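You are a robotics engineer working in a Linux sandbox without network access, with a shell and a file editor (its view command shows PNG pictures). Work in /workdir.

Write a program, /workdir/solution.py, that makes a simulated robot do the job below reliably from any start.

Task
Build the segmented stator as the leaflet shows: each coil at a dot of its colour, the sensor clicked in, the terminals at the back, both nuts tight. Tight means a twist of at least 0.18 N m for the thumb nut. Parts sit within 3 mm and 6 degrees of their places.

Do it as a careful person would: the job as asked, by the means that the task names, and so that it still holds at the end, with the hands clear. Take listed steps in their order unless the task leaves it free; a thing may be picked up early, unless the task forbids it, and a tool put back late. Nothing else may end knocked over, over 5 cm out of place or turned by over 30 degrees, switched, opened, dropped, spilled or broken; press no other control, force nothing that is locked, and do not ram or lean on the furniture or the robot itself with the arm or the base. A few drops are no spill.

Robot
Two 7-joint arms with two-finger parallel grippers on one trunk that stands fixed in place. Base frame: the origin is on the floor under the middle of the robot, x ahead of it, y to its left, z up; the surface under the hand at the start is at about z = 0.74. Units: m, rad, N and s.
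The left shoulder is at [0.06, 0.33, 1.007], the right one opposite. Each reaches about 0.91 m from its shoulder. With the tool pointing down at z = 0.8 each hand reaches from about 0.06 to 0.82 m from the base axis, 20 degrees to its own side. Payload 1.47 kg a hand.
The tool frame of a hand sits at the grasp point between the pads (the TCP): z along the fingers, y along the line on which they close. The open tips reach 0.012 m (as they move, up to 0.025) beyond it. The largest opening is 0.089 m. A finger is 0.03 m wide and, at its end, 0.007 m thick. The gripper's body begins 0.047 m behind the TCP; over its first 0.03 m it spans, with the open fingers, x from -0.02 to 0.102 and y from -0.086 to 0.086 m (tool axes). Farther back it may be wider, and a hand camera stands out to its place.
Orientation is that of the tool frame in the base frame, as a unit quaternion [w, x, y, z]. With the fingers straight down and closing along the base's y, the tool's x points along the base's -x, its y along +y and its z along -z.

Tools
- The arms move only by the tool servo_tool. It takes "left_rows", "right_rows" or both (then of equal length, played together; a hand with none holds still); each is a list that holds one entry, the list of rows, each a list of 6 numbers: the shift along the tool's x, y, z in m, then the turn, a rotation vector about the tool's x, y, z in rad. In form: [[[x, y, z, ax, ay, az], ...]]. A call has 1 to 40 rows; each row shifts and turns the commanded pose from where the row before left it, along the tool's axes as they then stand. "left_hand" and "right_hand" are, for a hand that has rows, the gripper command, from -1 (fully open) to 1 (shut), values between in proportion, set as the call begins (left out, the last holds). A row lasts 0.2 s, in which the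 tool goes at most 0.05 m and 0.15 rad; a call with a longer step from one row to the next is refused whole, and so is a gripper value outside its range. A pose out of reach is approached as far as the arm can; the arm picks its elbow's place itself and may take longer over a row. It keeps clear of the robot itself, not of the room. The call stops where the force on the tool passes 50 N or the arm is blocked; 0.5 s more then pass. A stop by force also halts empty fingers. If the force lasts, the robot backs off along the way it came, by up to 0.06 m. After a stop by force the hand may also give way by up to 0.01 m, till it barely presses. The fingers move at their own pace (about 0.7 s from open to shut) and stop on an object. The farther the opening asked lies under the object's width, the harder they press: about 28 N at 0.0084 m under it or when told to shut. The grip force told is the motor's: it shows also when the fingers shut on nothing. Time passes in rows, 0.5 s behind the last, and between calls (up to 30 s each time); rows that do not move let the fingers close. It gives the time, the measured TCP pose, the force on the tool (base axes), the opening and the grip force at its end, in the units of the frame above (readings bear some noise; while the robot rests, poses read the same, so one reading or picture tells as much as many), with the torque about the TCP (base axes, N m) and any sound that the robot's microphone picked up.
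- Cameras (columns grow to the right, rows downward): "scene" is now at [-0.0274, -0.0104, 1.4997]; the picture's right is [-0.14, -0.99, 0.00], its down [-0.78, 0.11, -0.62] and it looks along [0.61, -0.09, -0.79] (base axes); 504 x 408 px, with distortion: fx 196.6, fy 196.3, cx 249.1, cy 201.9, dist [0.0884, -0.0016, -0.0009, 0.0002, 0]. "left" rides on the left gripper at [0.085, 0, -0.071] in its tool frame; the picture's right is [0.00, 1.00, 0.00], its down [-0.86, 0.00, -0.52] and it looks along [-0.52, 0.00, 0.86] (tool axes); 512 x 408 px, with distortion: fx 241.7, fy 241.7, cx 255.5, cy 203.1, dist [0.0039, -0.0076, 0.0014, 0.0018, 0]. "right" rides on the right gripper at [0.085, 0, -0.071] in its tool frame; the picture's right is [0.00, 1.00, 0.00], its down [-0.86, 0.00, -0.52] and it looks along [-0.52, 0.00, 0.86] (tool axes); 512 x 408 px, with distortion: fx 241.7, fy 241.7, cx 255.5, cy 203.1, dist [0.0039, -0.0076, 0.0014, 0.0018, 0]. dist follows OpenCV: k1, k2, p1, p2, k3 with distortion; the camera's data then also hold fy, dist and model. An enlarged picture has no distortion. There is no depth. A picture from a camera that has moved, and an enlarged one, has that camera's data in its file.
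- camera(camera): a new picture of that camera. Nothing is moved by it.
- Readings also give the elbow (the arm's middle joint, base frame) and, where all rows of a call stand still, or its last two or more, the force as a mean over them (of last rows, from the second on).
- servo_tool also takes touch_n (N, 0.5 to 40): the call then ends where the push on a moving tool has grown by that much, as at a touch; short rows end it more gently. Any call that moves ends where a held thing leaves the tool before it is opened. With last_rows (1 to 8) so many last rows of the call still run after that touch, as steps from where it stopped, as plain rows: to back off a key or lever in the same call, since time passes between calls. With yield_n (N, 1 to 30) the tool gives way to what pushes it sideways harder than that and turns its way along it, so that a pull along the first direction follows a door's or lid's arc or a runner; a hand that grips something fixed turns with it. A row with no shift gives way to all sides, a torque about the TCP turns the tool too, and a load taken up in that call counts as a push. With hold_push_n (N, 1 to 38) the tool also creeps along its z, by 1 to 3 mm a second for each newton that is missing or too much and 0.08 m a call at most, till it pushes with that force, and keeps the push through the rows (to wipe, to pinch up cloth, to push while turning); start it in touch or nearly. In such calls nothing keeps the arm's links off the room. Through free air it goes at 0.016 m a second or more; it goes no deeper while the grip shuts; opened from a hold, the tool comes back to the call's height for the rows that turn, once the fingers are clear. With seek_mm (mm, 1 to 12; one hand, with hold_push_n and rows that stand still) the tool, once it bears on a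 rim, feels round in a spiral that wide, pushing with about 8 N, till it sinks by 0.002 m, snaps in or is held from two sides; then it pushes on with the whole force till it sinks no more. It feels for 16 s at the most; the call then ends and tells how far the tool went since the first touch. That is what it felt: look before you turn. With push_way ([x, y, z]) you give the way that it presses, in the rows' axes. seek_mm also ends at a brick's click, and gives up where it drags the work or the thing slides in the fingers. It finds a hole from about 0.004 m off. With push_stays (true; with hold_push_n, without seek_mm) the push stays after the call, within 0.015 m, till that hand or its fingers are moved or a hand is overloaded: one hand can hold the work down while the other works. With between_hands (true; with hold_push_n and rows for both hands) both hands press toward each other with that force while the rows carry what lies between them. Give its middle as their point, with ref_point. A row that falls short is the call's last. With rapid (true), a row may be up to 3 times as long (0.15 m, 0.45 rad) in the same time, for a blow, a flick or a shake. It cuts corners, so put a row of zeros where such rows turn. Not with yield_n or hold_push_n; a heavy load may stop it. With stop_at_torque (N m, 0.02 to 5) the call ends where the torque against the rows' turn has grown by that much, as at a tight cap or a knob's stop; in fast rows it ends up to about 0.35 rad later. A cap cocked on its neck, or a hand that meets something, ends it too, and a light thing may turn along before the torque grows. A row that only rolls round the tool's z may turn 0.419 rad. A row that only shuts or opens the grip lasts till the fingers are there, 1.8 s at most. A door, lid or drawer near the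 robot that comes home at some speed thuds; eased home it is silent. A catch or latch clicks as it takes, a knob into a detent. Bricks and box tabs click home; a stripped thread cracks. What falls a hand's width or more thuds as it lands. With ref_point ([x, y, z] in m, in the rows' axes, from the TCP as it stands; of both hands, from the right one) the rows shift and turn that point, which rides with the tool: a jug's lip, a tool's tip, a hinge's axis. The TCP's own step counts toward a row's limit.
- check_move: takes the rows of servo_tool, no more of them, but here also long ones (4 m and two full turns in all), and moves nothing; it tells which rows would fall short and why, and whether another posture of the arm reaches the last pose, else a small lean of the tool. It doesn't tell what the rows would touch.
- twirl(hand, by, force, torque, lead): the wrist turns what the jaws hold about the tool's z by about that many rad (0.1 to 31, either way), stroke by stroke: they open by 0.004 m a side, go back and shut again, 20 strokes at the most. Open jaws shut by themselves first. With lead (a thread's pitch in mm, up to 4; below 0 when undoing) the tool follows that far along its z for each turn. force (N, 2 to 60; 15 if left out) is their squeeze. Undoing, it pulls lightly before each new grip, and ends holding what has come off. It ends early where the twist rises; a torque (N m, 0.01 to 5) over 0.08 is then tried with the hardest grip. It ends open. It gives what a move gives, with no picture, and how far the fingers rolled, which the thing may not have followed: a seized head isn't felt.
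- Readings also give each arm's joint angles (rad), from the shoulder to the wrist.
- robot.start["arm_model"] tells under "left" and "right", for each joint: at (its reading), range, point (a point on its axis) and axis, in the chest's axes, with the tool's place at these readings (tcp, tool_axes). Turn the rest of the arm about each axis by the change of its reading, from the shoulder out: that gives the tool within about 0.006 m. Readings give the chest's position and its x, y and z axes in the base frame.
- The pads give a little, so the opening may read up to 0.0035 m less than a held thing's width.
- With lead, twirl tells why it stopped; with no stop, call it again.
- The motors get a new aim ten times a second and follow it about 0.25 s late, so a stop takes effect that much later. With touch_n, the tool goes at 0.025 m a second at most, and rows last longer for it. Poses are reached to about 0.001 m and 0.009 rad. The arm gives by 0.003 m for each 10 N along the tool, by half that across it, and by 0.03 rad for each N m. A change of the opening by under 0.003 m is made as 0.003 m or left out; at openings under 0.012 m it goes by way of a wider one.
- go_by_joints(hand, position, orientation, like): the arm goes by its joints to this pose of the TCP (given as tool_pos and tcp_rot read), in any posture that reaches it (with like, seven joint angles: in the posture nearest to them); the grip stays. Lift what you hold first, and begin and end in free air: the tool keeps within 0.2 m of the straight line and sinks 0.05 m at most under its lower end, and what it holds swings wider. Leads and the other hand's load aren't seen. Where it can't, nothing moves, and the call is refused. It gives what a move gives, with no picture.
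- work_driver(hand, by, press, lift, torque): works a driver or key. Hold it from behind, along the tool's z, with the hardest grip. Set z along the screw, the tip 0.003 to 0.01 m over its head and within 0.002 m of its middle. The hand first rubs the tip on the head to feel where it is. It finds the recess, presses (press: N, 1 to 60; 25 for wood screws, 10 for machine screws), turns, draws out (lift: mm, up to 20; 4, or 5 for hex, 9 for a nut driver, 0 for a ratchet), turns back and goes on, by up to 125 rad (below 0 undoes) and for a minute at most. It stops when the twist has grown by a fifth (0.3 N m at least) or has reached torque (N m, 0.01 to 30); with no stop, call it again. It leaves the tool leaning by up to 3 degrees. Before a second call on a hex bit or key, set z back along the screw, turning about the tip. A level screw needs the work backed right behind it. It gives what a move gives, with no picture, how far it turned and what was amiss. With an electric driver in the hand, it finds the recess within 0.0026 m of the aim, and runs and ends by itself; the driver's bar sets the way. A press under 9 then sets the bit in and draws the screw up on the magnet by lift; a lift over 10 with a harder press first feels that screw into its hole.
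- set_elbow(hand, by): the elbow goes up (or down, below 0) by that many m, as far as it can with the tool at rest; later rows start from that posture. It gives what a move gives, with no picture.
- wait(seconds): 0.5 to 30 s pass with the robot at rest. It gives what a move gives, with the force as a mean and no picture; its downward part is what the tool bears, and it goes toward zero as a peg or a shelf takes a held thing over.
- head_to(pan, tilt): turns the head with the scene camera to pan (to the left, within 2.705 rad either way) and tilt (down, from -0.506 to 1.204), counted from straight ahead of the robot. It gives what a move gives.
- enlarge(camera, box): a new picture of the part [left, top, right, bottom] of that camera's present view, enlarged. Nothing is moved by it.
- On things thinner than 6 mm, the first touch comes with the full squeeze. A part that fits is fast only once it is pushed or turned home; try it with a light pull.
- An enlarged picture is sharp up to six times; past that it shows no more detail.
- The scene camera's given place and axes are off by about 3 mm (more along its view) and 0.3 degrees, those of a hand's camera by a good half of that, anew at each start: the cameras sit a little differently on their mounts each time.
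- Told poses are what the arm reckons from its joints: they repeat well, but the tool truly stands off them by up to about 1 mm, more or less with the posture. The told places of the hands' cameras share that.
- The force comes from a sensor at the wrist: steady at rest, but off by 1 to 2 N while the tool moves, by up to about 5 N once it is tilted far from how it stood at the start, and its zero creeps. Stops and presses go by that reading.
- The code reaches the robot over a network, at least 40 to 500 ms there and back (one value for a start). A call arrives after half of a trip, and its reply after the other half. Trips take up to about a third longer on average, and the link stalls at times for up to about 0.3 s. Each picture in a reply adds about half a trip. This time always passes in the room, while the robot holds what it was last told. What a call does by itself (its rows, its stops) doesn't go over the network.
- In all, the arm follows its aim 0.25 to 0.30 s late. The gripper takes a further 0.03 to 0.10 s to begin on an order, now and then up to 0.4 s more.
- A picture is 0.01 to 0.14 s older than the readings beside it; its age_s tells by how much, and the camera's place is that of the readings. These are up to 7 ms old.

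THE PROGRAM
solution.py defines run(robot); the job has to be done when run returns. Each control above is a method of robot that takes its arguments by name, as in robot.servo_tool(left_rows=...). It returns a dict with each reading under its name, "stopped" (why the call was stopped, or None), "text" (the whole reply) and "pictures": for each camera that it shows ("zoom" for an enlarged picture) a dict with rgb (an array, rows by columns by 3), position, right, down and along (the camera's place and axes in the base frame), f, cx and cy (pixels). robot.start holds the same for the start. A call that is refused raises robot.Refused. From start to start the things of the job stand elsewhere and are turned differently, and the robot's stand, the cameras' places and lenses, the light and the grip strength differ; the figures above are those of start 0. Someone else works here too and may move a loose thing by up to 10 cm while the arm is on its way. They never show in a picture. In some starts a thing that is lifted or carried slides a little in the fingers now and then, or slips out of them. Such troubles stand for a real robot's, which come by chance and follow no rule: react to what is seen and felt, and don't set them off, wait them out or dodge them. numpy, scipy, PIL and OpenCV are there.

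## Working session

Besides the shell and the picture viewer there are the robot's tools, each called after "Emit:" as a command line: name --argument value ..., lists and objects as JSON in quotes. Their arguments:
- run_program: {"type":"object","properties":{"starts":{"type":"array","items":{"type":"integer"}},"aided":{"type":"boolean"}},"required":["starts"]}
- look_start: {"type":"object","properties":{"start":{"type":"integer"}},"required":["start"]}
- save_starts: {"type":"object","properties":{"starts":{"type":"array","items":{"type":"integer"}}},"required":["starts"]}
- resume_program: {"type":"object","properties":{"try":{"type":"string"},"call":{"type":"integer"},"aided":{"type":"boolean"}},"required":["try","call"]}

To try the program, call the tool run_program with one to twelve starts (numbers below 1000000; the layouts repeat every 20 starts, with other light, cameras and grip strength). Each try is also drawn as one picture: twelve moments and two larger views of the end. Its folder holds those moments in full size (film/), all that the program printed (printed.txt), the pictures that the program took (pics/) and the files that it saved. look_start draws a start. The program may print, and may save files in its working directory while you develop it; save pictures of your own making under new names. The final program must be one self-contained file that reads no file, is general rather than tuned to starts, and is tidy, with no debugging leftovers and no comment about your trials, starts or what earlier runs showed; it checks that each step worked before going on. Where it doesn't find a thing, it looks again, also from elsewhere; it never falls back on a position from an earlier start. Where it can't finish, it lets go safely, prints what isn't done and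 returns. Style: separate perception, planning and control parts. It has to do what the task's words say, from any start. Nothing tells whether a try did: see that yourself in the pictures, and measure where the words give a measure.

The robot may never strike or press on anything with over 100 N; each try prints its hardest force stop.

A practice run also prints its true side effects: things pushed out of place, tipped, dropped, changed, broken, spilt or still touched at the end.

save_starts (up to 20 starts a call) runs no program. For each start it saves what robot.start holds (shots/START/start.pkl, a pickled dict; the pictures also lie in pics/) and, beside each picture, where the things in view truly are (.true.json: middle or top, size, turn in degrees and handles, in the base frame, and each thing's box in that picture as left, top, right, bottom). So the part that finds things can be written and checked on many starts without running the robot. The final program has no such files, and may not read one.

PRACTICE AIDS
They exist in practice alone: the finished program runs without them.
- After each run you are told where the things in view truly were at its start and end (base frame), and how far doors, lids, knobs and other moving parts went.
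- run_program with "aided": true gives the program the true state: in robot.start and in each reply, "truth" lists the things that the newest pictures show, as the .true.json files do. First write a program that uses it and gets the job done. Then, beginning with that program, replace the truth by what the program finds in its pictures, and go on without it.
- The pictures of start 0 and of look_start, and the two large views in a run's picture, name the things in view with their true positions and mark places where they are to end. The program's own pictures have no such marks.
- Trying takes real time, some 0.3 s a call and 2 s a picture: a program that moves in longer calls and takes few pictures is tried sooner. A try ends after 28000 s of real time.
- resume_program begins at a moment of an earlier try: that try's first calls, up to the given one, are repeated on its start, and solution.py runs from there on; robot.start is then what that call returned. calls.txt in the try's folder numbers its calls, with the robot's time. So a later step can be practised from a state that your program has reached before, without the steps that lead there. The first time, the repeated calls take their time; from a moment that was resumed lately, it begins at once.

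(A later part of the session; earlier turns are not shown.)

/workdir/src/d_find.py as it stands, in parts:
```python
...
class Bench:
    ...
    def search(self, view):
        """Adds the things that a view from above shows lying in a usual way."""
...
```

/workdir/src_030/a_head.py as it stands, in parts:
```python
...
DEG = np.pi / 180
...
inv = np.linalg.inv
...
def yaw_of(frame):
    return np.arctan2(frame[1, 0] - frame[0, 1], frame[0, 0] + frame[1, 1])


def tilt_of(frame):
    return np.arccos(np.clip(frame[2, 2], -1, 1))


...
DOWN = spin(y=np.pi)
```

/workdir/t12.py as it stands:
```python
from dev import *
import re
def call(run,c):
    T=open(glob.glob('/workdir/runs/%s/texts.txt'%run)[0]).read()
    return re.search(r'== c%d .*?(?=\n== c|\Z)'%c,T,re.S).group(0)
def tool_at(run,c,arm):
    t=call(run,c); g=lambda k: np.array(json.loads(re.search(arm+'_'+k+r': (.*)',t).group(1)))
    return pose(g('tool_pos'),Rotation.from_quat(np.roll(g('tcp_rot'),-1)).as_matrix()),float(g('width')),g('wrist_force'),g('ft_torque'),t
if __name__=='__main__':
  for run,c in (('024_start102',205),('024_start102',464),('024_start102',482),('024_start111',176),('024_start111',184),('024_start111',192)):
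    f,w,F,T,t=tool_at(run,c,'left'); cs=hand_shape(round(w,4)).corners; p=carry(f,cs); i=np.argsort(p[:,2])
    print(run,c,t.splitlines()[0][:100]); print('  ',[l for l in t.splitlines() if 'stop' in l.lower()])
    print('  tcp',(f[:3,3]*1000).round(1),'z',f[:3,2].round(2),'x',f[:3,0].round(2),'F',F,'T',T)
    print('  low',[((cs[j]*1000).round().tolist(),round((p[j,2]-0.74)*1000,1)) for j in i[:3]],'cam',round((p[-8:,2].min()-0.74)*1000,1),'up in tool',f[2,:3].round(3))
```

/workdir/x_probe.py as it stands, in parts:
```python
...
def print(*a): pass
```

```bash
cd /workdir; cp -r src src_036; grep -n "STATE left_thumb" -A40 runs/036_start539/log.txt | cut -c1-200 | head -50
```

```text
176:[951 c541 v138] STATE left_thumb_nut
177-[956 c546 v140] seen thumb nut <[381.4, -28.9, 751.2] y140.8 t0.3> 1.00 [-0.33, -0.78, -1.46]
178-[956 c546 v140] post None
179-[966 c550 v140] grip thumb nut left 0.00 0.00 left 0.29 width 25.30 [0.4, -0.4, -1.4] [0.82, 0.36, 0.02, 2.2, -0.02, 0.59, 0.17]
180-[973 c554 v141] held 0.92 [-0.61, -0.44, 0.36] [0.04, -0.34, -0.0] 25.30 [0.58, 0.61, -0.05, 1.43, 0.03, 1.11, 0.0]
181-[977 c556 v141] put [0.0, 0.0] height 0.00 left 0.96 [0.3, 0.1, -1.0] [0.05, 1.09]
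182-[1039 c557 v141] twirl 20 <[595.8, 5.3, 866.6] y73.7 t179.4> None fingers rolled: 18.675 strokes: 7
183-[1039 c558 v142] nut 55.90 1.00
184-[1100 c559 v142] twirl 16.33 <[595.6, 5.9, 863.4] y-59.5 t179.1> None fingers rolled: 15.882 strokes: 6
185-[1100 c560 v143] nut 52.99 0.99
186-[1100 c560 v143] STATE right_thumb_nut
187-[1105 c565 v145] seen thumb nut <[366.9, -179.0, 751.2] y11.7 t0.6> 1.00 [-0.05, -1.04, -0.08]
188-[1105 c565 v145] post <[367.4, -175.0, 765.0] y0.0 t0.0>
189-[1109 c568 v145] late [1.88, 1.7, -0.57]
190-[1109 c568 v145] TROUBLE the left hand did not get to [ 0.367 -0.179  0.886]
191-[1112 c570 v145] late [38.02, -58.25, -10.57]
192-[1112 c570 v145] TROUBLE the left hand did not get to [ 0.331 -0.119  0.896]
193-[1114 c572 v145] late [69.82, -15.14, -10.57]
194-[1114 c572 v145] TROUBLE the left hand did not get to [ 0.299 -0.162  0.896]
195-[1116 c574 v145] late [-14.96, -66.25, -10.57]
196-[1116 c574 v145] TROUBLE the left hand did not get to [ 0.384 -0.111  0.896]
197-[1118 c576 v145] late [61.82, 37.84, -10.57]
198-[1118 c576 v145] TROUBLE the left hand did not get to [ 0.307 -0.215  0.896]
199-[1120 c578 v145] late [-58.07, -34.45, -10.57]
200-[1120 c578 v145] TROUBLE the left hand did not get to [ 0.427 -0.143  0.896]
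201-[1122 c580 v145] late [-34.27, 61.64, -10.57]
202-[1122 c580 v145] TROUBLE the left hand did not get to [ 0.403 -0.239  0.896]
203-[1124 c582 v145] late [1.88, 1.7, -0.57]
204-[1124 c582 v145] TROUBLE the left hand did not get to [ 0.367 -0.179  0.886]
205-[1126 c584 v145] late [38.02, -58.25, -10.61]
206-[1126 c584 v145] TROUBLE the left hand did not get to [ 0.331 -0.119  0.896]
207-[1128 c586 v145] late [69.82, -15.14, -10.61]
208-[1128 c586 v145] TROUBLE the left hand did not get to [ 0.299 -0.162  0.896]
209-[1131 c588 v145] late [-14.96, -66.25, -10.61]
210-[1131 c588 v145] TROUBLE the left hand did not get to [ 0.384 -0.111  0.896]
211-[1133 c590 v145] late [-58.07, -34.45, -10.61]
212-[1133 c590 v145] TROUBLE the left hand did not get to [ 0.427 -0.143  0.896]
213-[1135 c592 v145] late [-34.27, 61.64, -10.61]
214-[1135 c592 v145] TROUBLE the left hand did not get to [ 0.403 -0.239  0.896]
215-[1137 c594 v145] late [61.82, 37.84, -10.61]
216-[1137 c594 v145] TROUBLE the left hand did not get to [ 0.307 -0.215  0.896]
```

```bash
cd /workdir && python sm.py 036 | grep -v "did not get to" | cut -c1-190
```

```text
== 036_start408 [1264 c517 v109] nut 5
   [631 c330 v63] sensor TROUBLE the sensor has left the fingers
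   [661 c348 v71] sensor found sensor <[339.0, -288.1, 747.3] y-33.9 t90.6> 0.91 [0.3396, -0.2889, 0.7484]
   sensor puts 2
   nuts: 55.98 0.98 | 53.68 0.99 | 55.92 1.00 | 53.55 1.00 | 52.81 1.00 | 53.18 0.99 | 52.85 0.92
   heard: ['snap']
== 036_start417 [1285 c470 v94] nut 53
   sensor puts 2
   left_thumb_nut puts 3
   nuts: 55.91 1.00 | 53.37 1.00 | 56.08 1.00 | 53.54 1.00 | 52.78 0.96 | 53.17 0.99 | 53.11 0.98
   heard: ['snap']
== 036_start500 [1385 c561 v115] nut 5
   cal left [0.6469, -0.0088, 0.7899] 0.17 0.7900 [0.97, -0.27, -0.83] [-0.05, 0.24, -0.08] [1.31, 1.28, 1.25] 0.31 [12, 11, 12, 12, 12, 11] ['yellow', 'blue', 'blue', 'red', 'red', 'yellow'
   [160 c80 v27] red_coil_in_slot_4 press -1.02 [0.0, 0.8, 0.4] []
   [200 c100 v30] red_coil_in_slot_5 press -0.92 [0.3, 0.3, 0.0] []
   red_coil_in_slot_11 puts 2
   [423 c222 v48] yellow_coil_in_slot_7 press -1.12 [-1.1, 1.2, 3.9] []
   yellow_coil_in_slot_12 puts 2
   [616 c323 v63] blue_coil_in_slot_8 press -1.02 [0.2, -0.1, -0.1] []
   [1071 c500 v98] right_thumb_nut held 0.8140 [-2.23, -0.32, -1.7, -0.6, -0.9, -0.0, 25.2]
   [1093 c504 v99] right_thumb_nut TROUBLE the thumb nut is not seen on its stud
   [1095 c505 v99] right_thumb_nut TROUBLE the right hand was stopped: stopped in row 3 (right hand): the held thing left the tool; the commanded pose is now the measured one
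   [1123 c522 v107] right_thumb_nut found thumb nut <[565.1, -135.0, 751.3] y-3.2 t0.5> 0.99 [0.567, -0.128, 0.7461]
   right_thumb_nut puts 2
   nuts: 54.87 1.00 | 54.80 1.00 | 53.33 1.00 | 63.21 0.33 | 56.08 1.00 | 53.64 0.99 | 52.59 0.96 | 51.99 0.99 | 52.63 0.98
   heard: ['snap']
== 036_start508 [1786 c726 v168] nut 5
   [221 c108 v30] red_coil_in_slot_10 TROUBLE the red coil has left the fingers
   [253 c126 v38] red_coil_in_slot_10 found red coil <[238.1, 94.2, 769.4] y-3.9 t0.1> 0.8000 [0.245, 0.0957, 0.791]
   [612 c320 v68] blue_coil_in_slot_9 held 0.7919 [-0.45, -0.53, 4.81, 0.56, -0.56, 0.2, 24.0]
   sensor puts 4
   [783 c403 v80] red_ring TROUBLE the red ring has left the fingers
   [792 c411 v84] red_ring found red ring <[439.3, -300.1, 794.2] y93.1 t28.4> 0.16
   [792 c411 v84] red_ring found red ring <[440.8, -293.2, 784.4] y90.1 t48.2> 0.7941
   [916 c459 v94] blue_ring TROUBLE the blue ring has left the fingers
   [930 c469 v98] blue_ring found blue ring <[562.1, -512.6, 753.1] y141.3 t8.8> 0.91
   [958 c479 v100] blue_ring TROUBLE the blue ring has left the fingers
   [972 c488 v104] blue_ring found blue ring <[490.8, -364.5, 748.1] y75.3 t2.7> 0.8826
   [992 c496 v106] blue_ring TROUBLE the fingers met something 7 mm over their place at the blue ring
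   [1014 c507 v108] blue_ring TROUBLE the blue ring has left the fingers
   [1029 c516 v112] blue_ring found blue ring <[516.6, -219.9, 782.2] y-51.1 t16.1> 0.15
   [1029 c516 v112] blue_ring found blue ring <[527.9, -224.3, 797.1] y71.5 t45.8> 0.7880
   [1076 c526 v114] blue_ring TROUBLE the blue ring has left the fingers
   [1090 c535 v118] blue_ring found blue ring <[507.0, -214.9, 753.5] y42.6 t10.3> 0.16
   [1090 c535 v118] blue_ring found blue ring <[525.9, -225.3, 795.3] y50.1 t50.8> 0.8056
   [1143 c548 v121] blue_ring held 0.90 [-2.34, -1.68, -5.67, 6.11, 0.07, -2.79, 18.9]
   blue_ring puts 3
   [1383 c621 v136] right_thumb_nut TROUBLE the thumb nut has left the fingers
   [1413 c639 v144] right_thumb_nut found thumb nut <[365.5, -325.6, 745.6] y141.0 t179.1> 0.8336 [0.3677, -0.321, 0.746]
   [1484 c661 v149] right_thumb_nut seen thumb nut <[327.5, -215.2, 756.4] y85.7 t65.9> 0.33 [-2.53, 4.81, 2.69]
   [1484 c661 v149] right_thumb_nut TROUBLE the thumb nut is no longer where it was seen
   [1510 c677 v157] right_thumb_nut found thumb nut <[329.1, -211.8, 752.9] y63.4 t45.7> 0.8841 [0.33, -0.21, 0.75]
   right_thumb_nut puts 3
   nuts: 55.77 1.00 | 53.51 1.00 | 55.76 0.91 | 53.15 0.90 | 52.59 0.99 | 53.11 0.90 | 52.52 0.98
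   heard: ['snap', 'thud']
== 036_start526 [1599 c651 v143] nut 5
   red_coil_in_slot_11 puts 6
   [414 c242 v49] blue_coil_in_slot_2 TROUBLE the blue coil has left the fingers
   [440 c260 v57] blue_coil_in_slot_2 found blue coil <[514.2, 24.7, 759.1] y0.5 t108.7> 0.7916 [0.5396, 0.0268, 0.7618]
   [501 c274 v60] blue_coil_in_slot_2 held 0.92 [0.56, 0.45, 5.53, 0.02, -13.12, 0.13, 13.6]
   [501 c274 v60] blue_coil_in_slot_2 TROUBLE the blue coil can't be put in place as it is held
   [553 c292 v63] blue_coil_in_slot_2 TROUBLE the fingers closed to 0 mm at the blue coil
   [572 c297 v65] blue_coil_in_slot_2 seen blue coil <[317.7, -230.9, 755.4] y-89.6 t93.5> 0.06 [-6.14, -5.12, 3.81]
   [572 c297 v65] blue_coil_in_slot_2 TROUBLE the blue coil is no longer where it was seen
   [598 c313 v73] blue_coil_in_slot_2 found blue coil <[304.9, -281.5, 751.2] y-80.5 t89.8> 0.7792 [0.3059, -0.3038, 0.7614]
   blue_coil_in_slot_2 puts 2
   [707 c355 v81] blue_coil_in_slot_3 TROUBLE the blue coil can't be put in place as it is held
   [770 c375 v84] blue_coil_in_slot_3 TROUBLE the blue coil has left the fingers
   [798 c393 v92] blue_coil_in_slot_3 found blue coil <[341.1, -95.5, 751.5] y155.2 t91.9> 0.7485 [0.3407, -0.0717, 0.7614]
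   [865 c406 v95] blue_coil_in_slot_3 held 0.96 [0.33, 0.68, -0.09, 1.61, 0.96, -2.58, 24.3]
   blue_coil_in_slot_3 puts 4
   left_thumb_nut puts 2
   nuts: 55.74 1.00 | 53.38 1.00 | 55.47 1.00 | 53.21 1.00 | 52.26 1.00 | 52.78 1.00 | 52.41 1.00
   heard: ['snap']
== 036_start539 [1152 c608 v145] late 
   [523 c299 v86] blue_coil_in_slot_2 found thumb nut <[366.9, -177.9, 751.3] y15.7 t0.1> 0.94 [0.3683, -0.1794, 0.7497]
   [583 c331 v102] blue_coil_in_slot_2 found blue coil <[535.8, 226.5, 769.8] y-4.2 t0.1> 0.8863 [0.5434, 0.2269, 0.7917]
   [845 c478 v125] red_ring held 0.91 [0.07, -0.07, 2.9, -4.39, 0.56, 0.35, 20.8]
   red_ring puts 6
   nuts: 55.90 1.00 | 52.99 0.99
   heard: ['snap']
== 036_start545 [1316 c555 v115] nut 5
   sensor puts 2
   [677 c367 v71] yellow_ring TROUBLE the fingers met something 6 mm over their place at the yellow ring
   [801 c430 v85] left_thumb_nut TROUBLE the fingers closed to 0 mm at the thumb nut
   [807 c435 v87] left_thumb_nut seen thumb nut <[339.6, 55.2, 751.3] y165.6 t0.6> 0.00 [2.0, 4.8, 0.0]
   [807 c435 v87] left_thumb_nut TROUBLE the thumb nut is no longer where it was seen
   [833 c452 v95] left_thumb_nut found thumb nut <[324.2, -8.8, 751.8] y-74.7 t0.3> 0.99 [0.3256, -0.0076, 0.7502]
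   [900 c493 v100] left_thumb_nut TROUBLE the thumb nut stops 7 mm short of its place
   left_thumb_nut puts 14
   nuts: 56.20 1.00 | 53.85 1.00 | 53.02 0.99 | 56.03 1.00 | 53.63 1.00 | 52.69 1.00 | 52.78 1.00 | 52.79 0.99
   heard: ['snap']
== 036_start546 [1446 c578 v131] nut 5
   [224 c113 v31] red_coil_in_slot_10 held 0.70 [0.33, -0.07, 2.96, 0.12, -1.01, -0.01, 24.1]
   [386 c210 v45] yellow_coil_in_slot_12 TROUBLE the yellow coil has left the fingers
   [414 c228 v53] yellow_coil_in_slot_12 found yellow coil <[411.0, 202.6, 770.2] y-0.6 t0.1> 0.8505 [0.4181, 0.2028, 0.7938]
   left_thumb_nut puts 2
   [1039 c489 v102] right_thumb_nut TROUBLE the thumb nut has left the fingers
   [1069 c507 v110] right_thumb_nut found thumb nut <[385.3, -265.8, 745.6] y-107.0 t178.3> 0.91 [0.3864, -0.264, 0.7458]
   [1154 c529 v115] right_thumb_nut seen thumb nut <[422.4, -235.9, 752.6] y-38.2 t100.0> 0.21 [-2.56, -5.89, -0.94]
   [1154 c529 v115] right_thumb_nut TROUBLE the thumb nut is no longer where it was seen
   [1180 c545 v123] right_thumb_nut found thumb nut <[423.1, -248.5, 751.5] y-20.0 t1.4> 0.97 [0.429, -0.248, 0.7498]
   right_thumb_nut puts 2
   nuts: 56.08 1.00 | 53.71 1.00 | 53.43 1.00 | 56.05 1.00 | 53.49 1.00 | 52.84 1.00 | 53.09 0.99 | 52.93 0.95
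   heard: ['snap']
== 036_start563 [1216 c551 v103] nut 5
   yellow_ring puts 10
   blue_ring puts 7
   [804 c491 v89] left_thumb_nut TROUBLE the thumb nut stops 7 mm short of its place
   left_thumb_nut puts 14
   nuts: 56.16 0.99 | 53.31 0.99 | 55.79 0.94 | 53.40 0.99 | 52.70 1.00 | 53.16 0.99 | 52.76 0.99
   heard: ['snap']
== 036_start566 [1768 c653 v146] nut 5
   [772 c408 v79] grey_ring TROUBLE the grey ring has left the fingers
   [787 c417 v83] grey_ring found grey ring <[549.2, -167.5, 847.4] y0.2 t5.2> 0.91
   [887 c453 v91] left_thumb_nut TROUBLE the thumb nut has left the fingers
   [916 c470 v99] left_thumb_nut found thumb nut <[444.1, -249.0, 745.0] y-168.6 t179.7> 0.8722 [0.4454, -0.2447, 0.7478]
   [1063 c496 v104] left_thumb_nut TROUBLE the fingers met something 8 mm over their place at the thumb nut
   left_thumb_nut puts 3
   [1319 c548 v116] right_thumb_nut seen thumb nut <[314.9, -201.8, 758.9] y-89.5 t72.7> 0.11 [-5.11, -6.85, 5.48]
   [1319 c548 v116] right_thumb_nut TROUBLE the thumb nut is no longer where it was seen
   [1351 c565 v124] right_thumb_nut found thumb nut <[305.1, -209.6, 744.7] y67.5 t179.9> 0.8312 [0.306, -0.211, 0.7454]
   [1404 c579 v127] right_thumb_nut TROUBLE the thumb nut can't be put in place as it is held
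   [1431 c592 v130] right_thumb_nut seen thumb nut <[427.4, -91.1, 749.9] y36.3 t78.0> 0.18 [-2.61, 3.88, -3.57]
   [1431 c592 v130] right_thumb_nut TROUBLE the thumb nut is no longer where it was seen
   [1464 c609 v138] right_thumb_nut found thumb nut <[428.3, -77.8, 751.0] y17.1 t0.4> 0.97 [0.434, -0.081, 0.7478]
   right_thumb_nut puts 4
   nuts: 55.40 1.00 | 53.28 0.98 | 55.77 1.00 | 53.52 0.97 | 52.76 0.90 | 52.87 0.98 | 53.05 0.99
   heard: ['snap']
```

```bash
cd /workdir && cat > t26.py <<'E'
from t12 import *
import sys
run,arm=sys.argv[1:3]
for c in range(int(sys.argv[3]),int(sys.argv[4])+1):
    t=call(run,c); print(t.splitlines()[0][:150]); 
    try:
        f,w,F,T,t=tool_at(run,c,arm); print('    ',(f[:3,3]*1000).round(1),'y%.1f t%.1f'%(yaw_of(f@inv(DOWN))/DEG,180-tilt_of(f)/DEG),round(w*1000,1),F,re.search(arm+r'_joint angles: (.*)',t).group(1),re.search(arm+r'_elbow: (.*)',t).group(1),[l[:350] for l in t.splitlines() if 'stop' in l.lower() or 'short' in l.lower() or 'heard' in l])
    except Exception as e: pass
E
python t26.py 036_start539 left 560 572; python - <<'E'
from t12 import *
print(call('036_start539',567))
E
```

```text
== c560 enlarge {'camera': 'left', 'box': [160, 180, 349, 332]}
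== c561 servo_tool {'left_rows': 3}
     [596.1   5.9 886.1] y-30.9 t0.9 38.4 [-0.1 -0.2 -1.2] [0.033, 0.712, 0.712, 1.442, -0.483, 1.15, -2.866] [0.2801, 0.2878, 1.2029] []
== c562 servo_tool {'left_rows': 6, 'left_hand': 0.19819819819819828}
     [ 427.2 -142.7  895.5] y-74.3 t0.1 35.5 [-0.5  0.  -0.9] [0.101, 0.866, 1.176, 1.527, -0.819, 1.306, -3.063] [0.2902, 0.2579, 1.182] []
== c563 enlarge {'camera': 'left', 'box': [123, 129, 248, 229]}
== c564 servo_tool {'left_rows': 4, 'left_hand': 0.19819819819819828}
     [ 367.7 -178.3  884.7] y-74.2 t0.2 35.5 [-0.1 -0.3 -1.2] [0.206, 0.859, 1.164, 1.566, -0.819, 1.274, -2.937] [0.2809, 0.235, 1.183] []
== c565 enlarge {'camera': 'left', 'box': [187, 112, 322, 220]}
== c566 servo_tool {'left_rows': 40, 'left_hand': 0.19819819819819828}
     [ 367.9 -178.8  885.2] y-91.8 t0.3 35.5 [-0.1 -0.1 -1.1] [0.154, 1.456, 1.778, 1.51, -1.464, 1.789, -3.058] [0.339, 0.2352, 1.0519] ['left hand out of reach, approached as far as the arm can: row 4 (row 4: joint 7 at its end (1 is at the shoulder); short by 0.0 m and 0.105 rad)']
== c567 servo_tool {'left_rows': 6, 'left_hand': 0.19819819819819828}
     [ 368.3 -177.7  885. ] y-92.3 t0.3 35.5 [ 0.  -0.1 -1.4] [0.187, 1.587, 1.915, 1.513, -1.606, 1.918, -3.063] [0.3392, 0.2271, 1.0201] ['left hand out of reach, approached as far as the arm can: row 1 (row 1: joint 7 at its end (1 is at the shoulder); short by 0.001 m and 0.122 rad)']
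== c568 servo_tool {'left_rows': 2}
     [ 368.7 -177.5  885.1] y-92.3 t0.4 35.5 [ 0.  -0.2 -1.2] [0.187, 1.585, 1.913, 1.511, -1.606, 1.918, -3.063] [0.3391, 0.227, 1.0212] []
== c569 servo_tool {'left_rows': 17, 'left_hand': 0.19819819819819828}
     [ 368.7 -177.5  885.1] y-92.3 t0.4 35.5 [ 0.   0.  -1.1] [0.187, 1.585, 1.913, 1.511, -1.606, 1.918, -3.063] [0.3391, 0.227, 1.0212] ['left hand out of reach, approached as far as the arm can: row 1 (row 1: joint 7 at its end (1 is at the shoulder); short by 0.002 m and 0.052 rad)']
== c570 servo_tool {'left_rows': 2}
     [ 368.7 -177.5  885.1] y-92.3 t0.4 35.5 [ 0.  -0.2 -1. ] [0.187, 1.585, 1.913, 1.511, -1.606, 1.918, -3.063] [0.3391, 0.227, 1.0212] []
== c571 servo_tool {'left_rows': 16, 'left_hand': 0.19819819819819828}
     [ 368.7 -177.5  885.1] y-92.3 t0.4 35.5 [ 0.1 -0.2 -1.2] [0.187, 1.585, 1.913, 1.511, -1.606, 1.918, -3.063] [0.3391, 0.227, 1.0212] ['left hand out of reach, approached as far as the arm can: row 1 (row 1: joint 7 at its end (1 is at the shoulder); short by 0.002 m and 0.07 rad)']
== c572 servo_tool {'left_rows': 2}
     [ 368.7 -177.5  885.1] y-92.3 t0.4 35.5 [ 0.1 -0.1 -1.2] [0.187, 1.585, 1.913, 1.511, -1.606, 1.918, -3.063] [0.3391, 0.227, 1.0212] []
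== c567 servo_tool {'left_rows': 6, 'left_hand': 0.19819819819819828}
clock: 1108.4
left_tool_pos: [0.3683, -0.1777, 0.885]
left_tcp_rot: [-0.002, 0.721, 0.693, 0.002]
left_wrist_force: [0.0, -0.1, -1.4]
left_ft_torque: [0.03, 0.0, 0.02]
left_width: 0.0355
left_finger_force: 0.1
left_joint angles: [0.187, 1.587, 1.915, 1.513, -1.606, 1.918, -3.063]
left_elbow: [0.3392, 0.2271, 1.0201]
left hand out of reach, approached as far as the arm can: row 1 (row 1: joint 7 at its end (1 is at the shoulder); short by 0.001 m and 0.122 rad)
right_tool_pos: [0.2505, -0.6604, 1.0796]
right_tcp_rot: [0.0, -0.15, 0.989, 0.001]
right_wrist_force: [-0.1, 0.5, 0.3]
right_ft_torque: [-0.11, -0.01, -0.01]
right_width: 0.0883
right_finger_force: 0.1
right_joint angles: [-1.025, -0.328, -0.021, 2.049, -0.005, 1.421, 1.798]
right_elbow: [0.036, -0.2919, 1.3008]
left joints allow a turn about the tool's z of: [0.0, -6.109]
chest position: [-0.0, -0.0001, 1.0069]
chest axes: [[1.0, 0.0, 0.0], [0.0, 1.0, 0.0], [0.0, 0.0, 1.0]]
head pan, tilt: [-0.206, 0.909]
```

View /workdir/runs/036_start539/film.png

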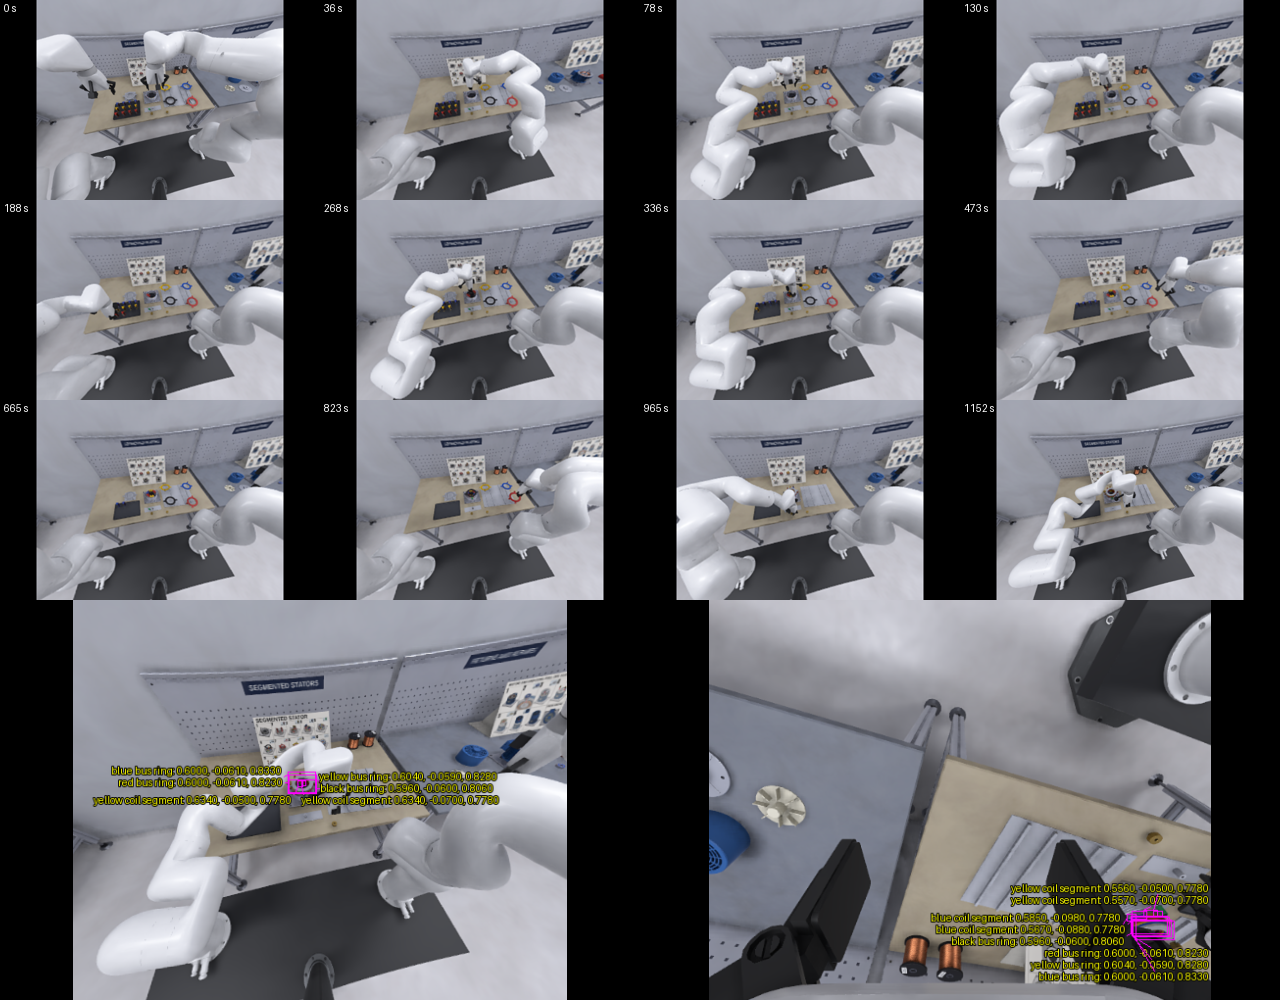

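```bash
cd /workdir && for d in runs/02[4-9]* runs/03*; do n=$(grep -c "out of reach" $d/texts.txt 2>/dev/null); [ "$n" != 0 ] && echo $d $n $(grep "out of reach" $d/texts.txt | head -2 | cut -c60-220); done; echo; grep -A22 "STATE left_thumb" runs/036_start563/log.txt | cut -c1-170; 
```

```text
runs/025_start208 91 ow 24 (row 24: the arm would meet the other arm; short by 0.004 m and 0.122 rad) ow 1 (row 1: the arm would meet the other arm; short by 0.007 m and 0.052 rad)
runs/025_start212 20 ow 7 (row 7: the arm would meet the other arm; short by 0.001 m and 0.07 rad) ow 6 (row 6: the arm would meet the other arm; short by 0.001 m and 0.07 rad)
runs/026_start307 3 ow 29 (row 29: joint 6, 7 at its end (1 is at the shoulder); short by 0.004 m and 0.052 rad) ow 1 (row 1: joint 6, 7 at its end (1 is at the shoulder); short by 0.003 m and 0.087 rad)
runs/027_start111 3 ow 11 (row 11: the arm would meet the other arm; short by 0.01 m and 0.052 rad) ow 9 (row 9: the arm would meet the other arm; short by 0.003 m and 0.052 rad)
runs/028_start102 2 row 38 (row 38: joint 6, 7 at its end (1 is at the shoulder); short by 0.009 m and 0.122 rad) row 1 (row 1: joint 6, 7 at its end (1 is at the shoulder); short by 0.008 m and 0.105 rad)
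runs/028_start109 2 row 32 (row 32: the arm would meet the other arm; short by 0.004 m and 0.052 rad) row 32 (row 32: the arm would meet the other arm; short by 0.003 m and 0.052 rad)
runs/029_start115 3 row 5 (row 5: joint 6, 7 at its end (1 is at the shoulder); short by 0.006 m and 0.105 rad) row 1 (row 1: joint 6, 7 at its end (1 is at the shoulder); short by 0.004 m and 0.087 rad)
runs/036_start539 22 ow 4 (row 4: joint 7 at its end (1 is at the shoulder); short by 0.0 m and 0.105 rad) ow 1 (row 1: joint 7 at its end (1 is at the shoulder); short by 0.001 m and 0.122 rad)

[747 c450 v84] STATE left_thumb_nut
[754 c455 v86] seen thumb nut <[305.1, -20.6, 750.2] y145.8 t1.0> 1.00 [-0.8, -0.62, -2.89]
[754 c455 v86] post <[306.6, -18.1, 764.2] y0.0 t0.0>
[763 c459 v86] grip thumb nut right 0.00 0.00 left -0.35 width 25.60 [0.0, 0.0, -0.3] [0.87, 0.16, 0.03, 2.51, -0.01, 0.49, 1.44]
[771 c463 v87] held 0.7500 [-1.91, 0.51, 0.06] [0.18, 0.52, -0.0] 25.60 [0.7, 0.48, -0.11, 1.63, 0.06, 1.03, 1.62]
[774 c465 v87] put [0.0, 0.0] height 0.00 left 5.37 [-0.2, 0.1, -0.8] [-0.63, 0.59]
[776 c467 v87] put [0.0, 0.0] height 0.00 left 7.67 [0.3, 0.1, 0.1] [0.47, 0.89]
[779 c469 v87] put [0.8, 0.0] height 0.00 left 7.97 [0.3, 0.3, 0.1] [1.07, 0.9]
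[782 c471 v87] put [-0.8, 0.0] height 0.00 left 7.67 [0.3, -0.2, 0.4] [0.67, 0.58]
[783 c473 v88] held 0.8090 [1.13, 0.22, -1.82] [-0.2, -0.87, 0.0] 25.60 [0.68, 0.48, -0.1, 1.63, 0.07, 1.03, 1.6]
[786 c475 v88] put [0.0, 0.0] height 0.00 left 9.56 [0.2, -0.1, 0.4] [0.95, 1.27]
[788 c477 v88] put [0.0, 0.8] height 0.00 left 5.76 [-0.1, 0.1, -0.9] [-0.36, 0.26]
[791 c479 v88] put [0.0, -0.8] height 0.00 left 9.56 [0.8, 0.1, 0.3] [0.76, 1.17]
[793 c481 v88] put [0.0, 0.0] height 0.00 left 7.36 [-0.2, -0.1, -0.6] [-0.35, 0.17]
[794 c483 v89] held 0.8068 [0.37, 0.06, -0.35] [-0.22, -0.53, 0.0] 25.30 [0.7, 0.49, -0.11, 1.63, 0.05, 1.02, 1.62]
[797 c485 v89] put [0.8, 0.8] height 0.00 left 7.51 [0.4, -0.4, -0.8] [0.12, -0.29]
[799 c487 v89] put [-0.8, -0.8] height 0.00 left 10.01 [0.8, 0.2, 0.0] [0.84, 1.0]
[802 c489 v89] put [0.8, -0.8] height 0.00 left 10.01 [0.8, 0.0, 0.1] [1.04, 0.81]
[804 c491 v89] put [-0.8, 0.8] height 0.00 left 7.11 [-0.3, 0.1, 0.0] [-0.17, 0.6]
[804 c491 v89] TROUBLE the thumb nut stops 7 mm short of its place
[810 c495 v90] held 1.00 [-1.38, -0.1, 1.99] [0.2, -0.92, 0.01] 25.30 [0.67, 0.25, -0.03, 2.31, 0.0, 0.57, 1.17]
[814 c497 v90] put [0.0, 0.0] height 0.00 left 1.18 [0.0, -0.1, 2.4] [0.71, 0.64]
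[820 c503 v92] seen thumb nut <[427.7, -58.9, 751.1] y148.4 t0.6> 1.00 [2.68, 1.13, -0.17]
```

```bash
cd /workdir && grep -A34 "STATE left_thumb" runs/036_start545/log.txt | tail -27 | cut -c1-170; echo; grep -A38 "STATE yellow_ring" runs/036_start563/log.txt | cut -c1-170; grep "cal " runs/036_start5{45,63}/log.txt | cut -c1-200
```

```text
[844 c457 v97] seen thumb nut <[324.1, -9.5, 750.4] y-78.6 t1.1> 1.00 [-0.16, -0.62, -1.37]
[844 c457 v97] post <[326.1, -7.5, 764.2] y0.0 t0.0>
[852 c461 v97] grip thumb nut right 0.00 0.00 left -0.02 width 25.60 [-0.2, 0.2, 0.2] [0.88, 0.2, 0.0, 2.43, 0.01, 0.52, 0.3]
[859 c465 v98] held 0.94 [-0.5925, 0.5611, 0.9171] [-0.19, -0.1, -0.0] 25.20 [0.68, 0.48, -0.09, 1.63, 0.04, 1.03, 0.06]
[863 c467 v98] put [0.0, 0.0] height 0.00 left 7.38 [0.1, 0.5, 0.1] [0.81, 0.7]
[866 c469 v98] put [0.0, 0.0] height 0.00 left 4.78 [-0.1, 0.6, -0.4] [-0.09, 0.0]
[869 c471 v98] put [0.8, 0.0] height 0.00 left 3.68 [-0.5, 0.0, -0.4] [0.61, -0.2]
[872 c473 v98] put [-0.8, 0.0] height 0.00 left 7.18 [0.2, 0.7, 0.4] [1.12, 0.51]
[873 c475 v99] held 0.91 [0.22, 0.06, -0.39] [-0.02, -0.72, 0.0] 25.20 [0.66, 0.48, -0.07, 1.63, 0.04, 1.03, 0.05]
[877 c477 v99] put [0.0, 0.0] height 0.00 left 5.27 [-0.3, 0.1, -0.4] [0.36, -0.2]
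[880 c479 v99] put [0.0, 0.8] height 0.00 left 5.87 [-0.6, 0.3, -0.1] [-0.03, 0.69]
[883 c481 v99] put [0.0, -0.8] height 0.00 left 7.77 [-0.1, 0.4, 0.5] [1.16, 1.01]
[886 c483 v99] put [0.0, 0.0] height 0.00 left 5.57 [-0.6, -0.1, -0.2] [0.56, 0.0]
[887 c485 v100] held 0.91 [-0.09, -0.01, 0.08] [-0.15, -0.47, -0.0] 25.20 [0.66, 0.47, -0.07, 1.66, 0.04, 1.0, 0.06]
[891 c487 v100] put [0.8, 0.8] height 0.00 left 4.28 [-0.4, 0.5, -0.6] [0.2, 0.6]
[894 c489 v100] put [-0.8, -0.8] height 0.00 left 7.58 [0.0, 0.8, 0.2] [1.31, 0.81]
[897 c491 v100] put [0.8, -0.8] height 0.00 left 4.88 [-1.4, -1.5, 0.3] [1.3, -0.49]
[900 c493 v100] put [-0.8, 0.8] height 0.00 left 7.38 [0.0, 0.6, 0.0] [1.72, 1.2]
[900 c493 v100] TROUBLE the thumb nut stops 7 mm short of its place
[906 c497 v101] held 0.99 [-0.09, -0.02, 0.15] [-0.56, -1.33, -0.01] 25.20 [0.74, 0.01, 0.01, 2.62, -0.01, 0.48, 0.24]
[910 c499 v101] put [0.0, 0.0] height 0.00 left 0.7125 [0.2, 0.7, 0.6] [1.56, 1.05]
[919 c506 v103] seen thumb nut <[332.2, -72.4, 750.8] y-153.7 t0.4> 1.00 [2.16, 2.61, -0.42]
[919 c506 v103] post None
[930 c510 v103] grip thumb nut right 0.00 0.00 left 0.04 width 26.00 [0.0, 0.6, 0.0] [0.81, 0.1, -0.05, 2.59, 0.0, 0.46, 0.06]
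[938 c514 v104] held 0.95 [-1.51, 0.59, 0.24] [0.14, -0.16, -0.0] 26.00 [0.67, 0.48, -0.08, 1.64, 0.04, 1.03, 0.06]
[942 c516 v104] put [0.0, 0.0] height 0.00 left 1.12 [0.3, 0.3, 0.1] [-0.3, -1.17]
[1004 c517 v104] twirl 20 <[545.5, 5.4, 866.9] y-126.9 t179.2> None fingers rolled: 18.85 strokes: 7

[616 c360 v69] STATE yellow_ring
[622 c365 v71] seen yellow ring <[611.9, -176.2, 754.1] y75.9 t5.5> 0.8016 [-0.77, -0.4, 0.06]
[631 c369 v71] grip yellow ring right 0.00 0.98 left -0.95 width 19.90 [0.8, -0.3, 0.1] [0.19, 0.48, 0.03, 2.01, 0.13, 0.64, -2.0]
[638 c373 v72] held 0.93 [-1.25, 0.23, -0.44] [-0.1502, -0.2188, 0.9732] 19.90 [0.6, 0.33, -0.01, 1.86, 0.0, 0.95, -0.2]
[641 c375 v72] put [0.0, 0.0] height 2.00 left 22.80 [0.7, -0.3, -1.3] [0.18, -0.67]
[644 c377 v72] put [0.0, 0.0] height 2.00 left 23.90 [-0.1, -0.5, -1.1] [0.28, -0.47]
[647 c379 v72] put [0.8, 0.0] height 2.00 left 26.90 [0.1, 0.0, 0.0] [1.38, 0.53]
[651 c381 v72] put [-0.8, 0.0] height 2.00 left 10.20 [0.5, -0.9, -1.1] [0.28, -0.48]
[652 c383 v73] held 0.93 [0.02, -0.04, -0.11] [-0.1, 0.14, -0.07] 19.90 [0.63, 0.33, -0.04, 1.86, 0.02, 0.96, -0.23]
[655 c385 v73] put [0.0, 0.0] height 2.00 left 24.53 [0.3, -0.5, -0.7] [0.57, -0.48]
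[658 c387 v73] put [0.0, 0.8] height 2.00 left 26.53 [0.0, -0.3, 0.6] [1.47, 0.72]
[661 c389 v73] put [0.0, -0.8] height 2.00 left 22.83 [0.1, -0.2, -1.0] [-0.03, -0.08]
[664 c391 v73] put [0.0, 0.0] height 2.00 left 23.43 [0.2, -0.7, -0.6] [-0.03, -0.48]
[665 c393 v74] held 0.94 [-0.02, 0.03, -0.16] [-0.11, 0.25, -0.01] 19.90 [0.62, 0.33, -0.04, 1.86, 0.02, 0.95, -0.23]
[668 c395 v74] put [0.8, 0.8] height 2.00 left 26.71 [0.2, -0.3, -0.1] [1.18, 0.14]
[672 c397 v74] put [-0.8, -0.8] height 2.00 left 0.11 [0.4, -0.2, -1.0] [-0.02, 0.24]
[675 c400 v75] seated yellow ring 0.8821 <[0.2, 0.5, -0.1] y-0.1 t0.2>
[675 c400 v75] STATE blue_ring
[680 c405 v77] seen blue ring <[685.9, -464.2, 756.0] y-105.7 t10.4> 0.94 [-0.08, -0.51, -0.12]
[687 c409 v77] grip blue ring right 0.00 0.12 left -0.43 width 20.30 [0.9, 0.0, -0.2] [-0.18, 0.78, -0.04, 1.43, -0.09, 1.09, 1.16]
[693 c413 v78] held 0.91 [-1.71, 0.62, -0.41] [0.2, -0.26, -1.16] 20.30 [0.03, 0.41, 0.45, 1.79, -0.21, 1.0, 0.04]
[696 c415 v78] put [0.0, 0.0] height 1.50 left 19.18 [0.1, -0.6, -0.5] [-0.62, -0.02]
[700 c417 v78] put [0.0, 0.0] height 1.50 left 5.58 [-0.2, -1.1, -1.4] [-0.42, -0.22]
[702 c419 v78] put [0.8, 0.0] height 1.50 left 19.58 [-0.9, -2.1, 0.7] [-0.62, -0.62]
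[706 c421 v78] put [-0.8, 0.0] height 1.50 left 5.78 [0.0, -1.2, -1.0] [-0.12, -0.42]
[707 c423 v79] held 0.90 [0.02, -0.06, -0.03] [0.07, -0.1, 0.0] 20.30 [0.04, 0.4, 0.44, 1.79, -0.21, 0.98, 0.06]
[711 c425 v79] put [0.0, 0.0] height 1.50 left 6.15 [-1.4, -1.9, -1.5] [-0.59, 0.04]
[714 c427 v79] put [0.0, 0.8] height 1.50 left 20.45 [-0.2, -0.6, -0.8] [0.11, -0.06]
[718 c429 v79] put [0.0, -0.8] height 1.50 left 0.15 [-2.2, -0.2, 0.0] [-0.09, -0.06]
[720 c432 v80] seated blue ring 0.8551 <[0.6, 0.3, -0.1] y-0.1 t0.1>
[720 c432 v80] STATE grey_ring
[728 c437 v82] seen grey ring <[595.5, 158.5, 760.0] y-9.9 t0.1> 0.92 [-0.04, 0.89, 0.14]
[735 c441 v82] grip grey ring right 0.00 0.00 left 0.18 width 20.30 [0.3, -0.2, 0.2] [0.81, 1.12, -0.02, 0.85, 0.02, 1.17, 2.8]
[740 c445 v83] held 0.92 [-1.18, 0.69, -0.21] [0.1, -0.03, -1.11] 20.30 [0.63, 0.26, -0.06, 1.94, 0.02, 0.94, 2.39]
[740 c445 v83] dots 3 [-0.33, -0.32, -0.04] -0.00 0.03
[745 c447 v83] put [0.0, 0.0] height 0.00 left 0.94 [0.1, 1.0, 1.4] [-0.45, 0.63]
[747 c450 v84] seated grey ring 0.8815 <[0.9, -0.4, -0.0] y0.0 t0.4>
[747 c450 v84] STATE left_thumb_nut
[754 c455 v86] seen thumb nut <[305.1, -20.6, 750.2] y145.8 t1.0> 1.00 [-0.8, -0.62, -2.89]
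runs/036_start545/log.txt:[38 c20 v7] cal right [0.5459, -0.06, 0.7882] -0.11 0.7882 [-0.37, -1.39, 0.8] [0.03, -0.12, -0.03] [0.98, 1.01, 1.0] 0.12 [12, 12, 12, 12, 11, 12] ['yellow', 'blue', 'blue',
runs/036_start545/log.txt:[96 c51 v20] cal left [0.5452, -0.0602, 0.7883] -0.07 0.7882 [0.07, -0.47, -0.11] [-0.0, 0.1, 0.04] [1.05, 1.01, 0.99] 0.09 [12, 12, 12, 12, 12, 12] ['yellow', 'blue', 'blue'
runs/036_start563/log.txt:[35 c20 v7] cal right [0.5457, -0.0595, 0.7882] -0.06 0.7883 [2.08, -0.49, -1.45] [0.08, -0.16, 0.06] [1.17, 1.18, 1.15] 0.09 [12, 12, 12, 12, 11, 12] ['yellow', 'blue', 'blu
runs/036_start563/log.txt:[92 c51 v20] cal left [0.5454, -0.0595, 0.7887] -0.10 0.7886 [-0.52, 0.25, -1.78] [0.26, -0.21, 0.13] [1.73, 1.8, 1.81] 0.11 [12, 12, 12, 12, 12, 12] ['yellow', 'blue', 'blue
```

```bash
cd /workdir && python t26.py 036_start563 right 461 481 | cut -c1-200; grep -A14 "STATE left_thumb" runs/036_start563/log.txt | head -0; sed -n '/TROUBLE the thumb nut stops/,$p' runs/036_start563/log.txt | head -12 | cut -c1-160
```

```text
== c461 servo_tool {'right_rows': 24}
     [546.1   7.1 886. ] y119.9 t0.1 25.6 [ 0.6  0.4 -0.8] [0.695, 0.482, -0.108, 1.632, 0.059, 1.03, 1.616] [0.203, -0.218, 1.2419] []
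== c462 servo_tool {'right_rows': 1}
     [546.2   7.1 884.8] y120.0 t0.2 25.6 [ 0.5  0.  -0.6] [0.695, 0.483, -0.108, 1.632, 0.059, 1.028, 1.616] [0.2039, -0.2179, 1.242] []
== c463 enlarge {'camera': 'right', 'box': [128, 4, 490, 294]}
== c464 servo_tool {'right_rows': 1}
     [547.5   5.9 876.2] y120.0 t0.8 25.6 [ 0.  -0.1 -1.1] [0.682, 0.494, -0.103, 1.642, 0.075, 1.007, 1.6] [0.207, -0.2171, 1.24] []
== c465 servo_tool {'right_rows': 9, 'touch_n': np.float64(5.000635377096015)}
     [546.8   5.3 872. ] y120.0 t0.8 25.6 [-0.2  0.1 -0.8] [0.684, 0.497, -0.103, 1.649, 0.075, 0.998, 1.602] [0.207, -0.2171, 1.24] ["stopped in row 7 (right hand): the force on the tool changed by a
== c466 servo_tool {'right_rows': 1}
     [548.    5.4 878.2] y119.9 t0.8 25.6 [ 0.3  0.1 -0.9] [0.682, 0.492, -0.103, 1.641, 0.073, 1.011, 1.6] [0.207, -0.2182, 1.2411] []
== c467 servo_tool {'right_rows': 9, 'touch_n': np.float64(5.000635377096015)}
     [547.9   5.6 874.3] y120.0 t0.8 25.6 [0.3 0.1 0.1] [0.682, 0.497, -0.103, 1.642, 0.073, 1.004, 1.6] [0.2078, -0.2172, 1.24] ["stopped in row 8 (right hand): the force on the tool changed by as mu
== c468 servo_tool {'right_rows': 1}
     [547.1   6.4 876.4] y120.0 t0.8 25.6 [ 0.5  0.3 -0.7] [0.684, 0.496, -0.103, 1.639, 0.073, 1.009, 1.602] [0.2069, -0.217, 1.24] []
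== c469 servo_tool {'right_rows': 9, 'touch_n': np.float64(5.000635377096015)}
     [548.1   6.3 874.6] y120.0 t0.8 25.6 [0.3 0.3 0.1] [0.682, 0.499, -0.101, 1.639, 0.073, 1.005, 1.602] [0.208, -0.2171, 1.2389] ["stopped in row 7 (right hand): the force on the tool changed by as
== c470 servo_tool {'right_rows': 1}
     [548.6   4.2 876.4] y119.9 t0.8 25.6 [ 0.2 -0.1 -0.8] [0.681, 0.494, -0.103, 1.642, 0.073, 1.007, 1.599] [0.2071, -0.2179, 1.2399] []
== c471 servo_tool {'right_rows': 9, 'touch_n': np.float64(5.000635377096015)}
     [548.5   4.6 874.3] y120.0 t0.8 25.6 [ 0.3 -0.2  0.4] [0.681, 0.497, -0.103, 1.642, 0.073, 1.004, 1.599] [0.208, -0.2169, 1.2401] ["stopped in row 7 (right hand): the force on the tool changed by
== c472 servo_tool {'right_rows': 1}
     [547.3   5.8 884. ] y120.0 t0.8 25.6 [ 0.5  0.  -0.4] [0.682, 0.485, -0.103, 1.634, 0.072, 1.026, 1.602] [0.2049, -0.219, 1.2419] []
== c473 enlarge {'camera': 'right', 'box': [128, 4, 492, 296]}
== c474 servo_tool {'right_rows': 1}
     [547.8   7.2 875.6] y119.9 t0.3 25.6 [ 0.1  0.4 -0.7] [0.695, 0.497, -0.106, 1.639, 0.056, 1.005, 1.618] [0.2062, -0.2159, 1.2401] []
== c475 servo_tool {'right_rows': 9, 'touch_n': np.float64(5.000129416283566)}
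     [547.8   7.3 874.4] y119.9 t0.2 25.6 [ 0.2 -0.1  0.4] [0.695, 0.501, -0.106, 1.639, 0.058, 1.005, 1.618] [0.2071, -0.215, 1.2388] ["stopped in row 5 (right hand): the force on the tool changed by
== c476 servo_tool {'right_rows': 1}
     [546.5   6.5 874.1] y119.9 t0.2 25.6 [ 0.  -0.3 -0.9] [0.695, 0.496, -0.106, 1.648, 0.056, 1.0, 1.62] [0.2061, -0.216, 1.2399] []
== c477 servo_tool {'right_rows': 9, 'touch_n': np.float64(5.000129416283566)}
     [545.8   5.9 870.6] y119.9 t0.2 25.3 [-0.1  0.1 -0.9] [0.695, 0.497, -0.106, 1.655, 0.058, 0.993, 1.618] [0.2061, -0.2149, 1.2399] ["stopped in row 7 (right hand): the force on the tool changed b
== c478 servo_tool {'right_rows': 1}
     [547.8   8.  875.6] y119.9 t0.2 25.3 [ 0.1 -0.1 -0.9] [0.695, 0.499, -0.106, 1.637, 0.056, 1.005, 1.62] [0.2071, -0.2152, 1.2391] []
== c479 servo_tool {'right_rows': 9, 'touch_n': np.float64(5.000129416283566)}
     [548.3   7.6 874.4] y119.9 t0.2 25.3 [0.8 0.1 0.3] [0.693, 0.503, -0.106, 1.635, 0.056, 1.005, 1.618] [0.2071, -0.2152, 1.2391] ["stopped in row 6 (right hand): the force on the tool changed by a
== c480 servo_tool {'right_rows': 1}
     [546.8   6.7 874. ] y119.9 t0.2 25.3 [ 0.4  0.2 -1.1] [0.695, 0.497, -0.106, 1.644, 0.056, 1.002, 1.618] [0.2059, -0.2162, 1.24] []
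== c481 servo_tool {'right_rows': 9, 'touch_n': np.float64(5.000129416283566)}
     [546.5   6.2 872.2] y119.9 t0.2 25.3 [-0.2 -0.1 -0.6] [0.693, 0.497, -0.106, 1.649, 0.056, 0.998, 1.618] [0.206, -0.2158, 1.2392] ["stopped in row 6 (right hand): the force on the tool changed by
[804 c491 v89] TROUBLE the thumb nut stops 7 mm short of its place
[810 c495 v90] held 1.00 [-1.38, -0.1, 1.99] [0.2, -0.92, 0.01] 25.30 [0.67, 0.25, -0.03, 2.31, 0.0, 0.57, 1.17]
[814 c497 v90] put [0.0, 0.0] height 0.00 left 1.18 [0.0, -0.1, 2.4] [0.71, 0.64]
[820 c503 v92] seen thumb nut <[427.7, -58.9, 751.1] y148.4 t0.6> 1.00 [2.68, 1.13, -0.17]
[820 c503 v92] post None
[834 c507 v92] grip thumb nut right 0.00 0.00 left -0.70 width 26.00 [0.4, 0.0, 0.0] [0.59, 0.3, 0.04, 2.3, -0.01, 0.55, -2.77]
[841 c511 v93] held 0.8667 [-0.66, 0.7, -0.03] [-0.01, -0.32, -0.0] 26.00 [0.61, 0.48, 0.0, 1.63, -0.0, 1.03, -2.53]
[841 c511 v93] dots 3 [-0.12, 0.31, -0.02] -0.02 0.02
[844 c513 v93] put [0.0, 0.0] height 0.00 left 1.61 [1.0, -0.9, 0.1] [0.49, 0.2]
[909 c514 v93] twirl 20 <[545.1, 6.4, 866.1] y-151.9 t179.5> None fingers rolled: 20.001 strokes: 7
[909 c515 v94] nut 56.16 0.99
[970 c516 v94] twirl 18.00 <[545.5, 6.6, 864.0] y53.1 t179.5> None fingers rolled: 17.104 strokes: 6
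```

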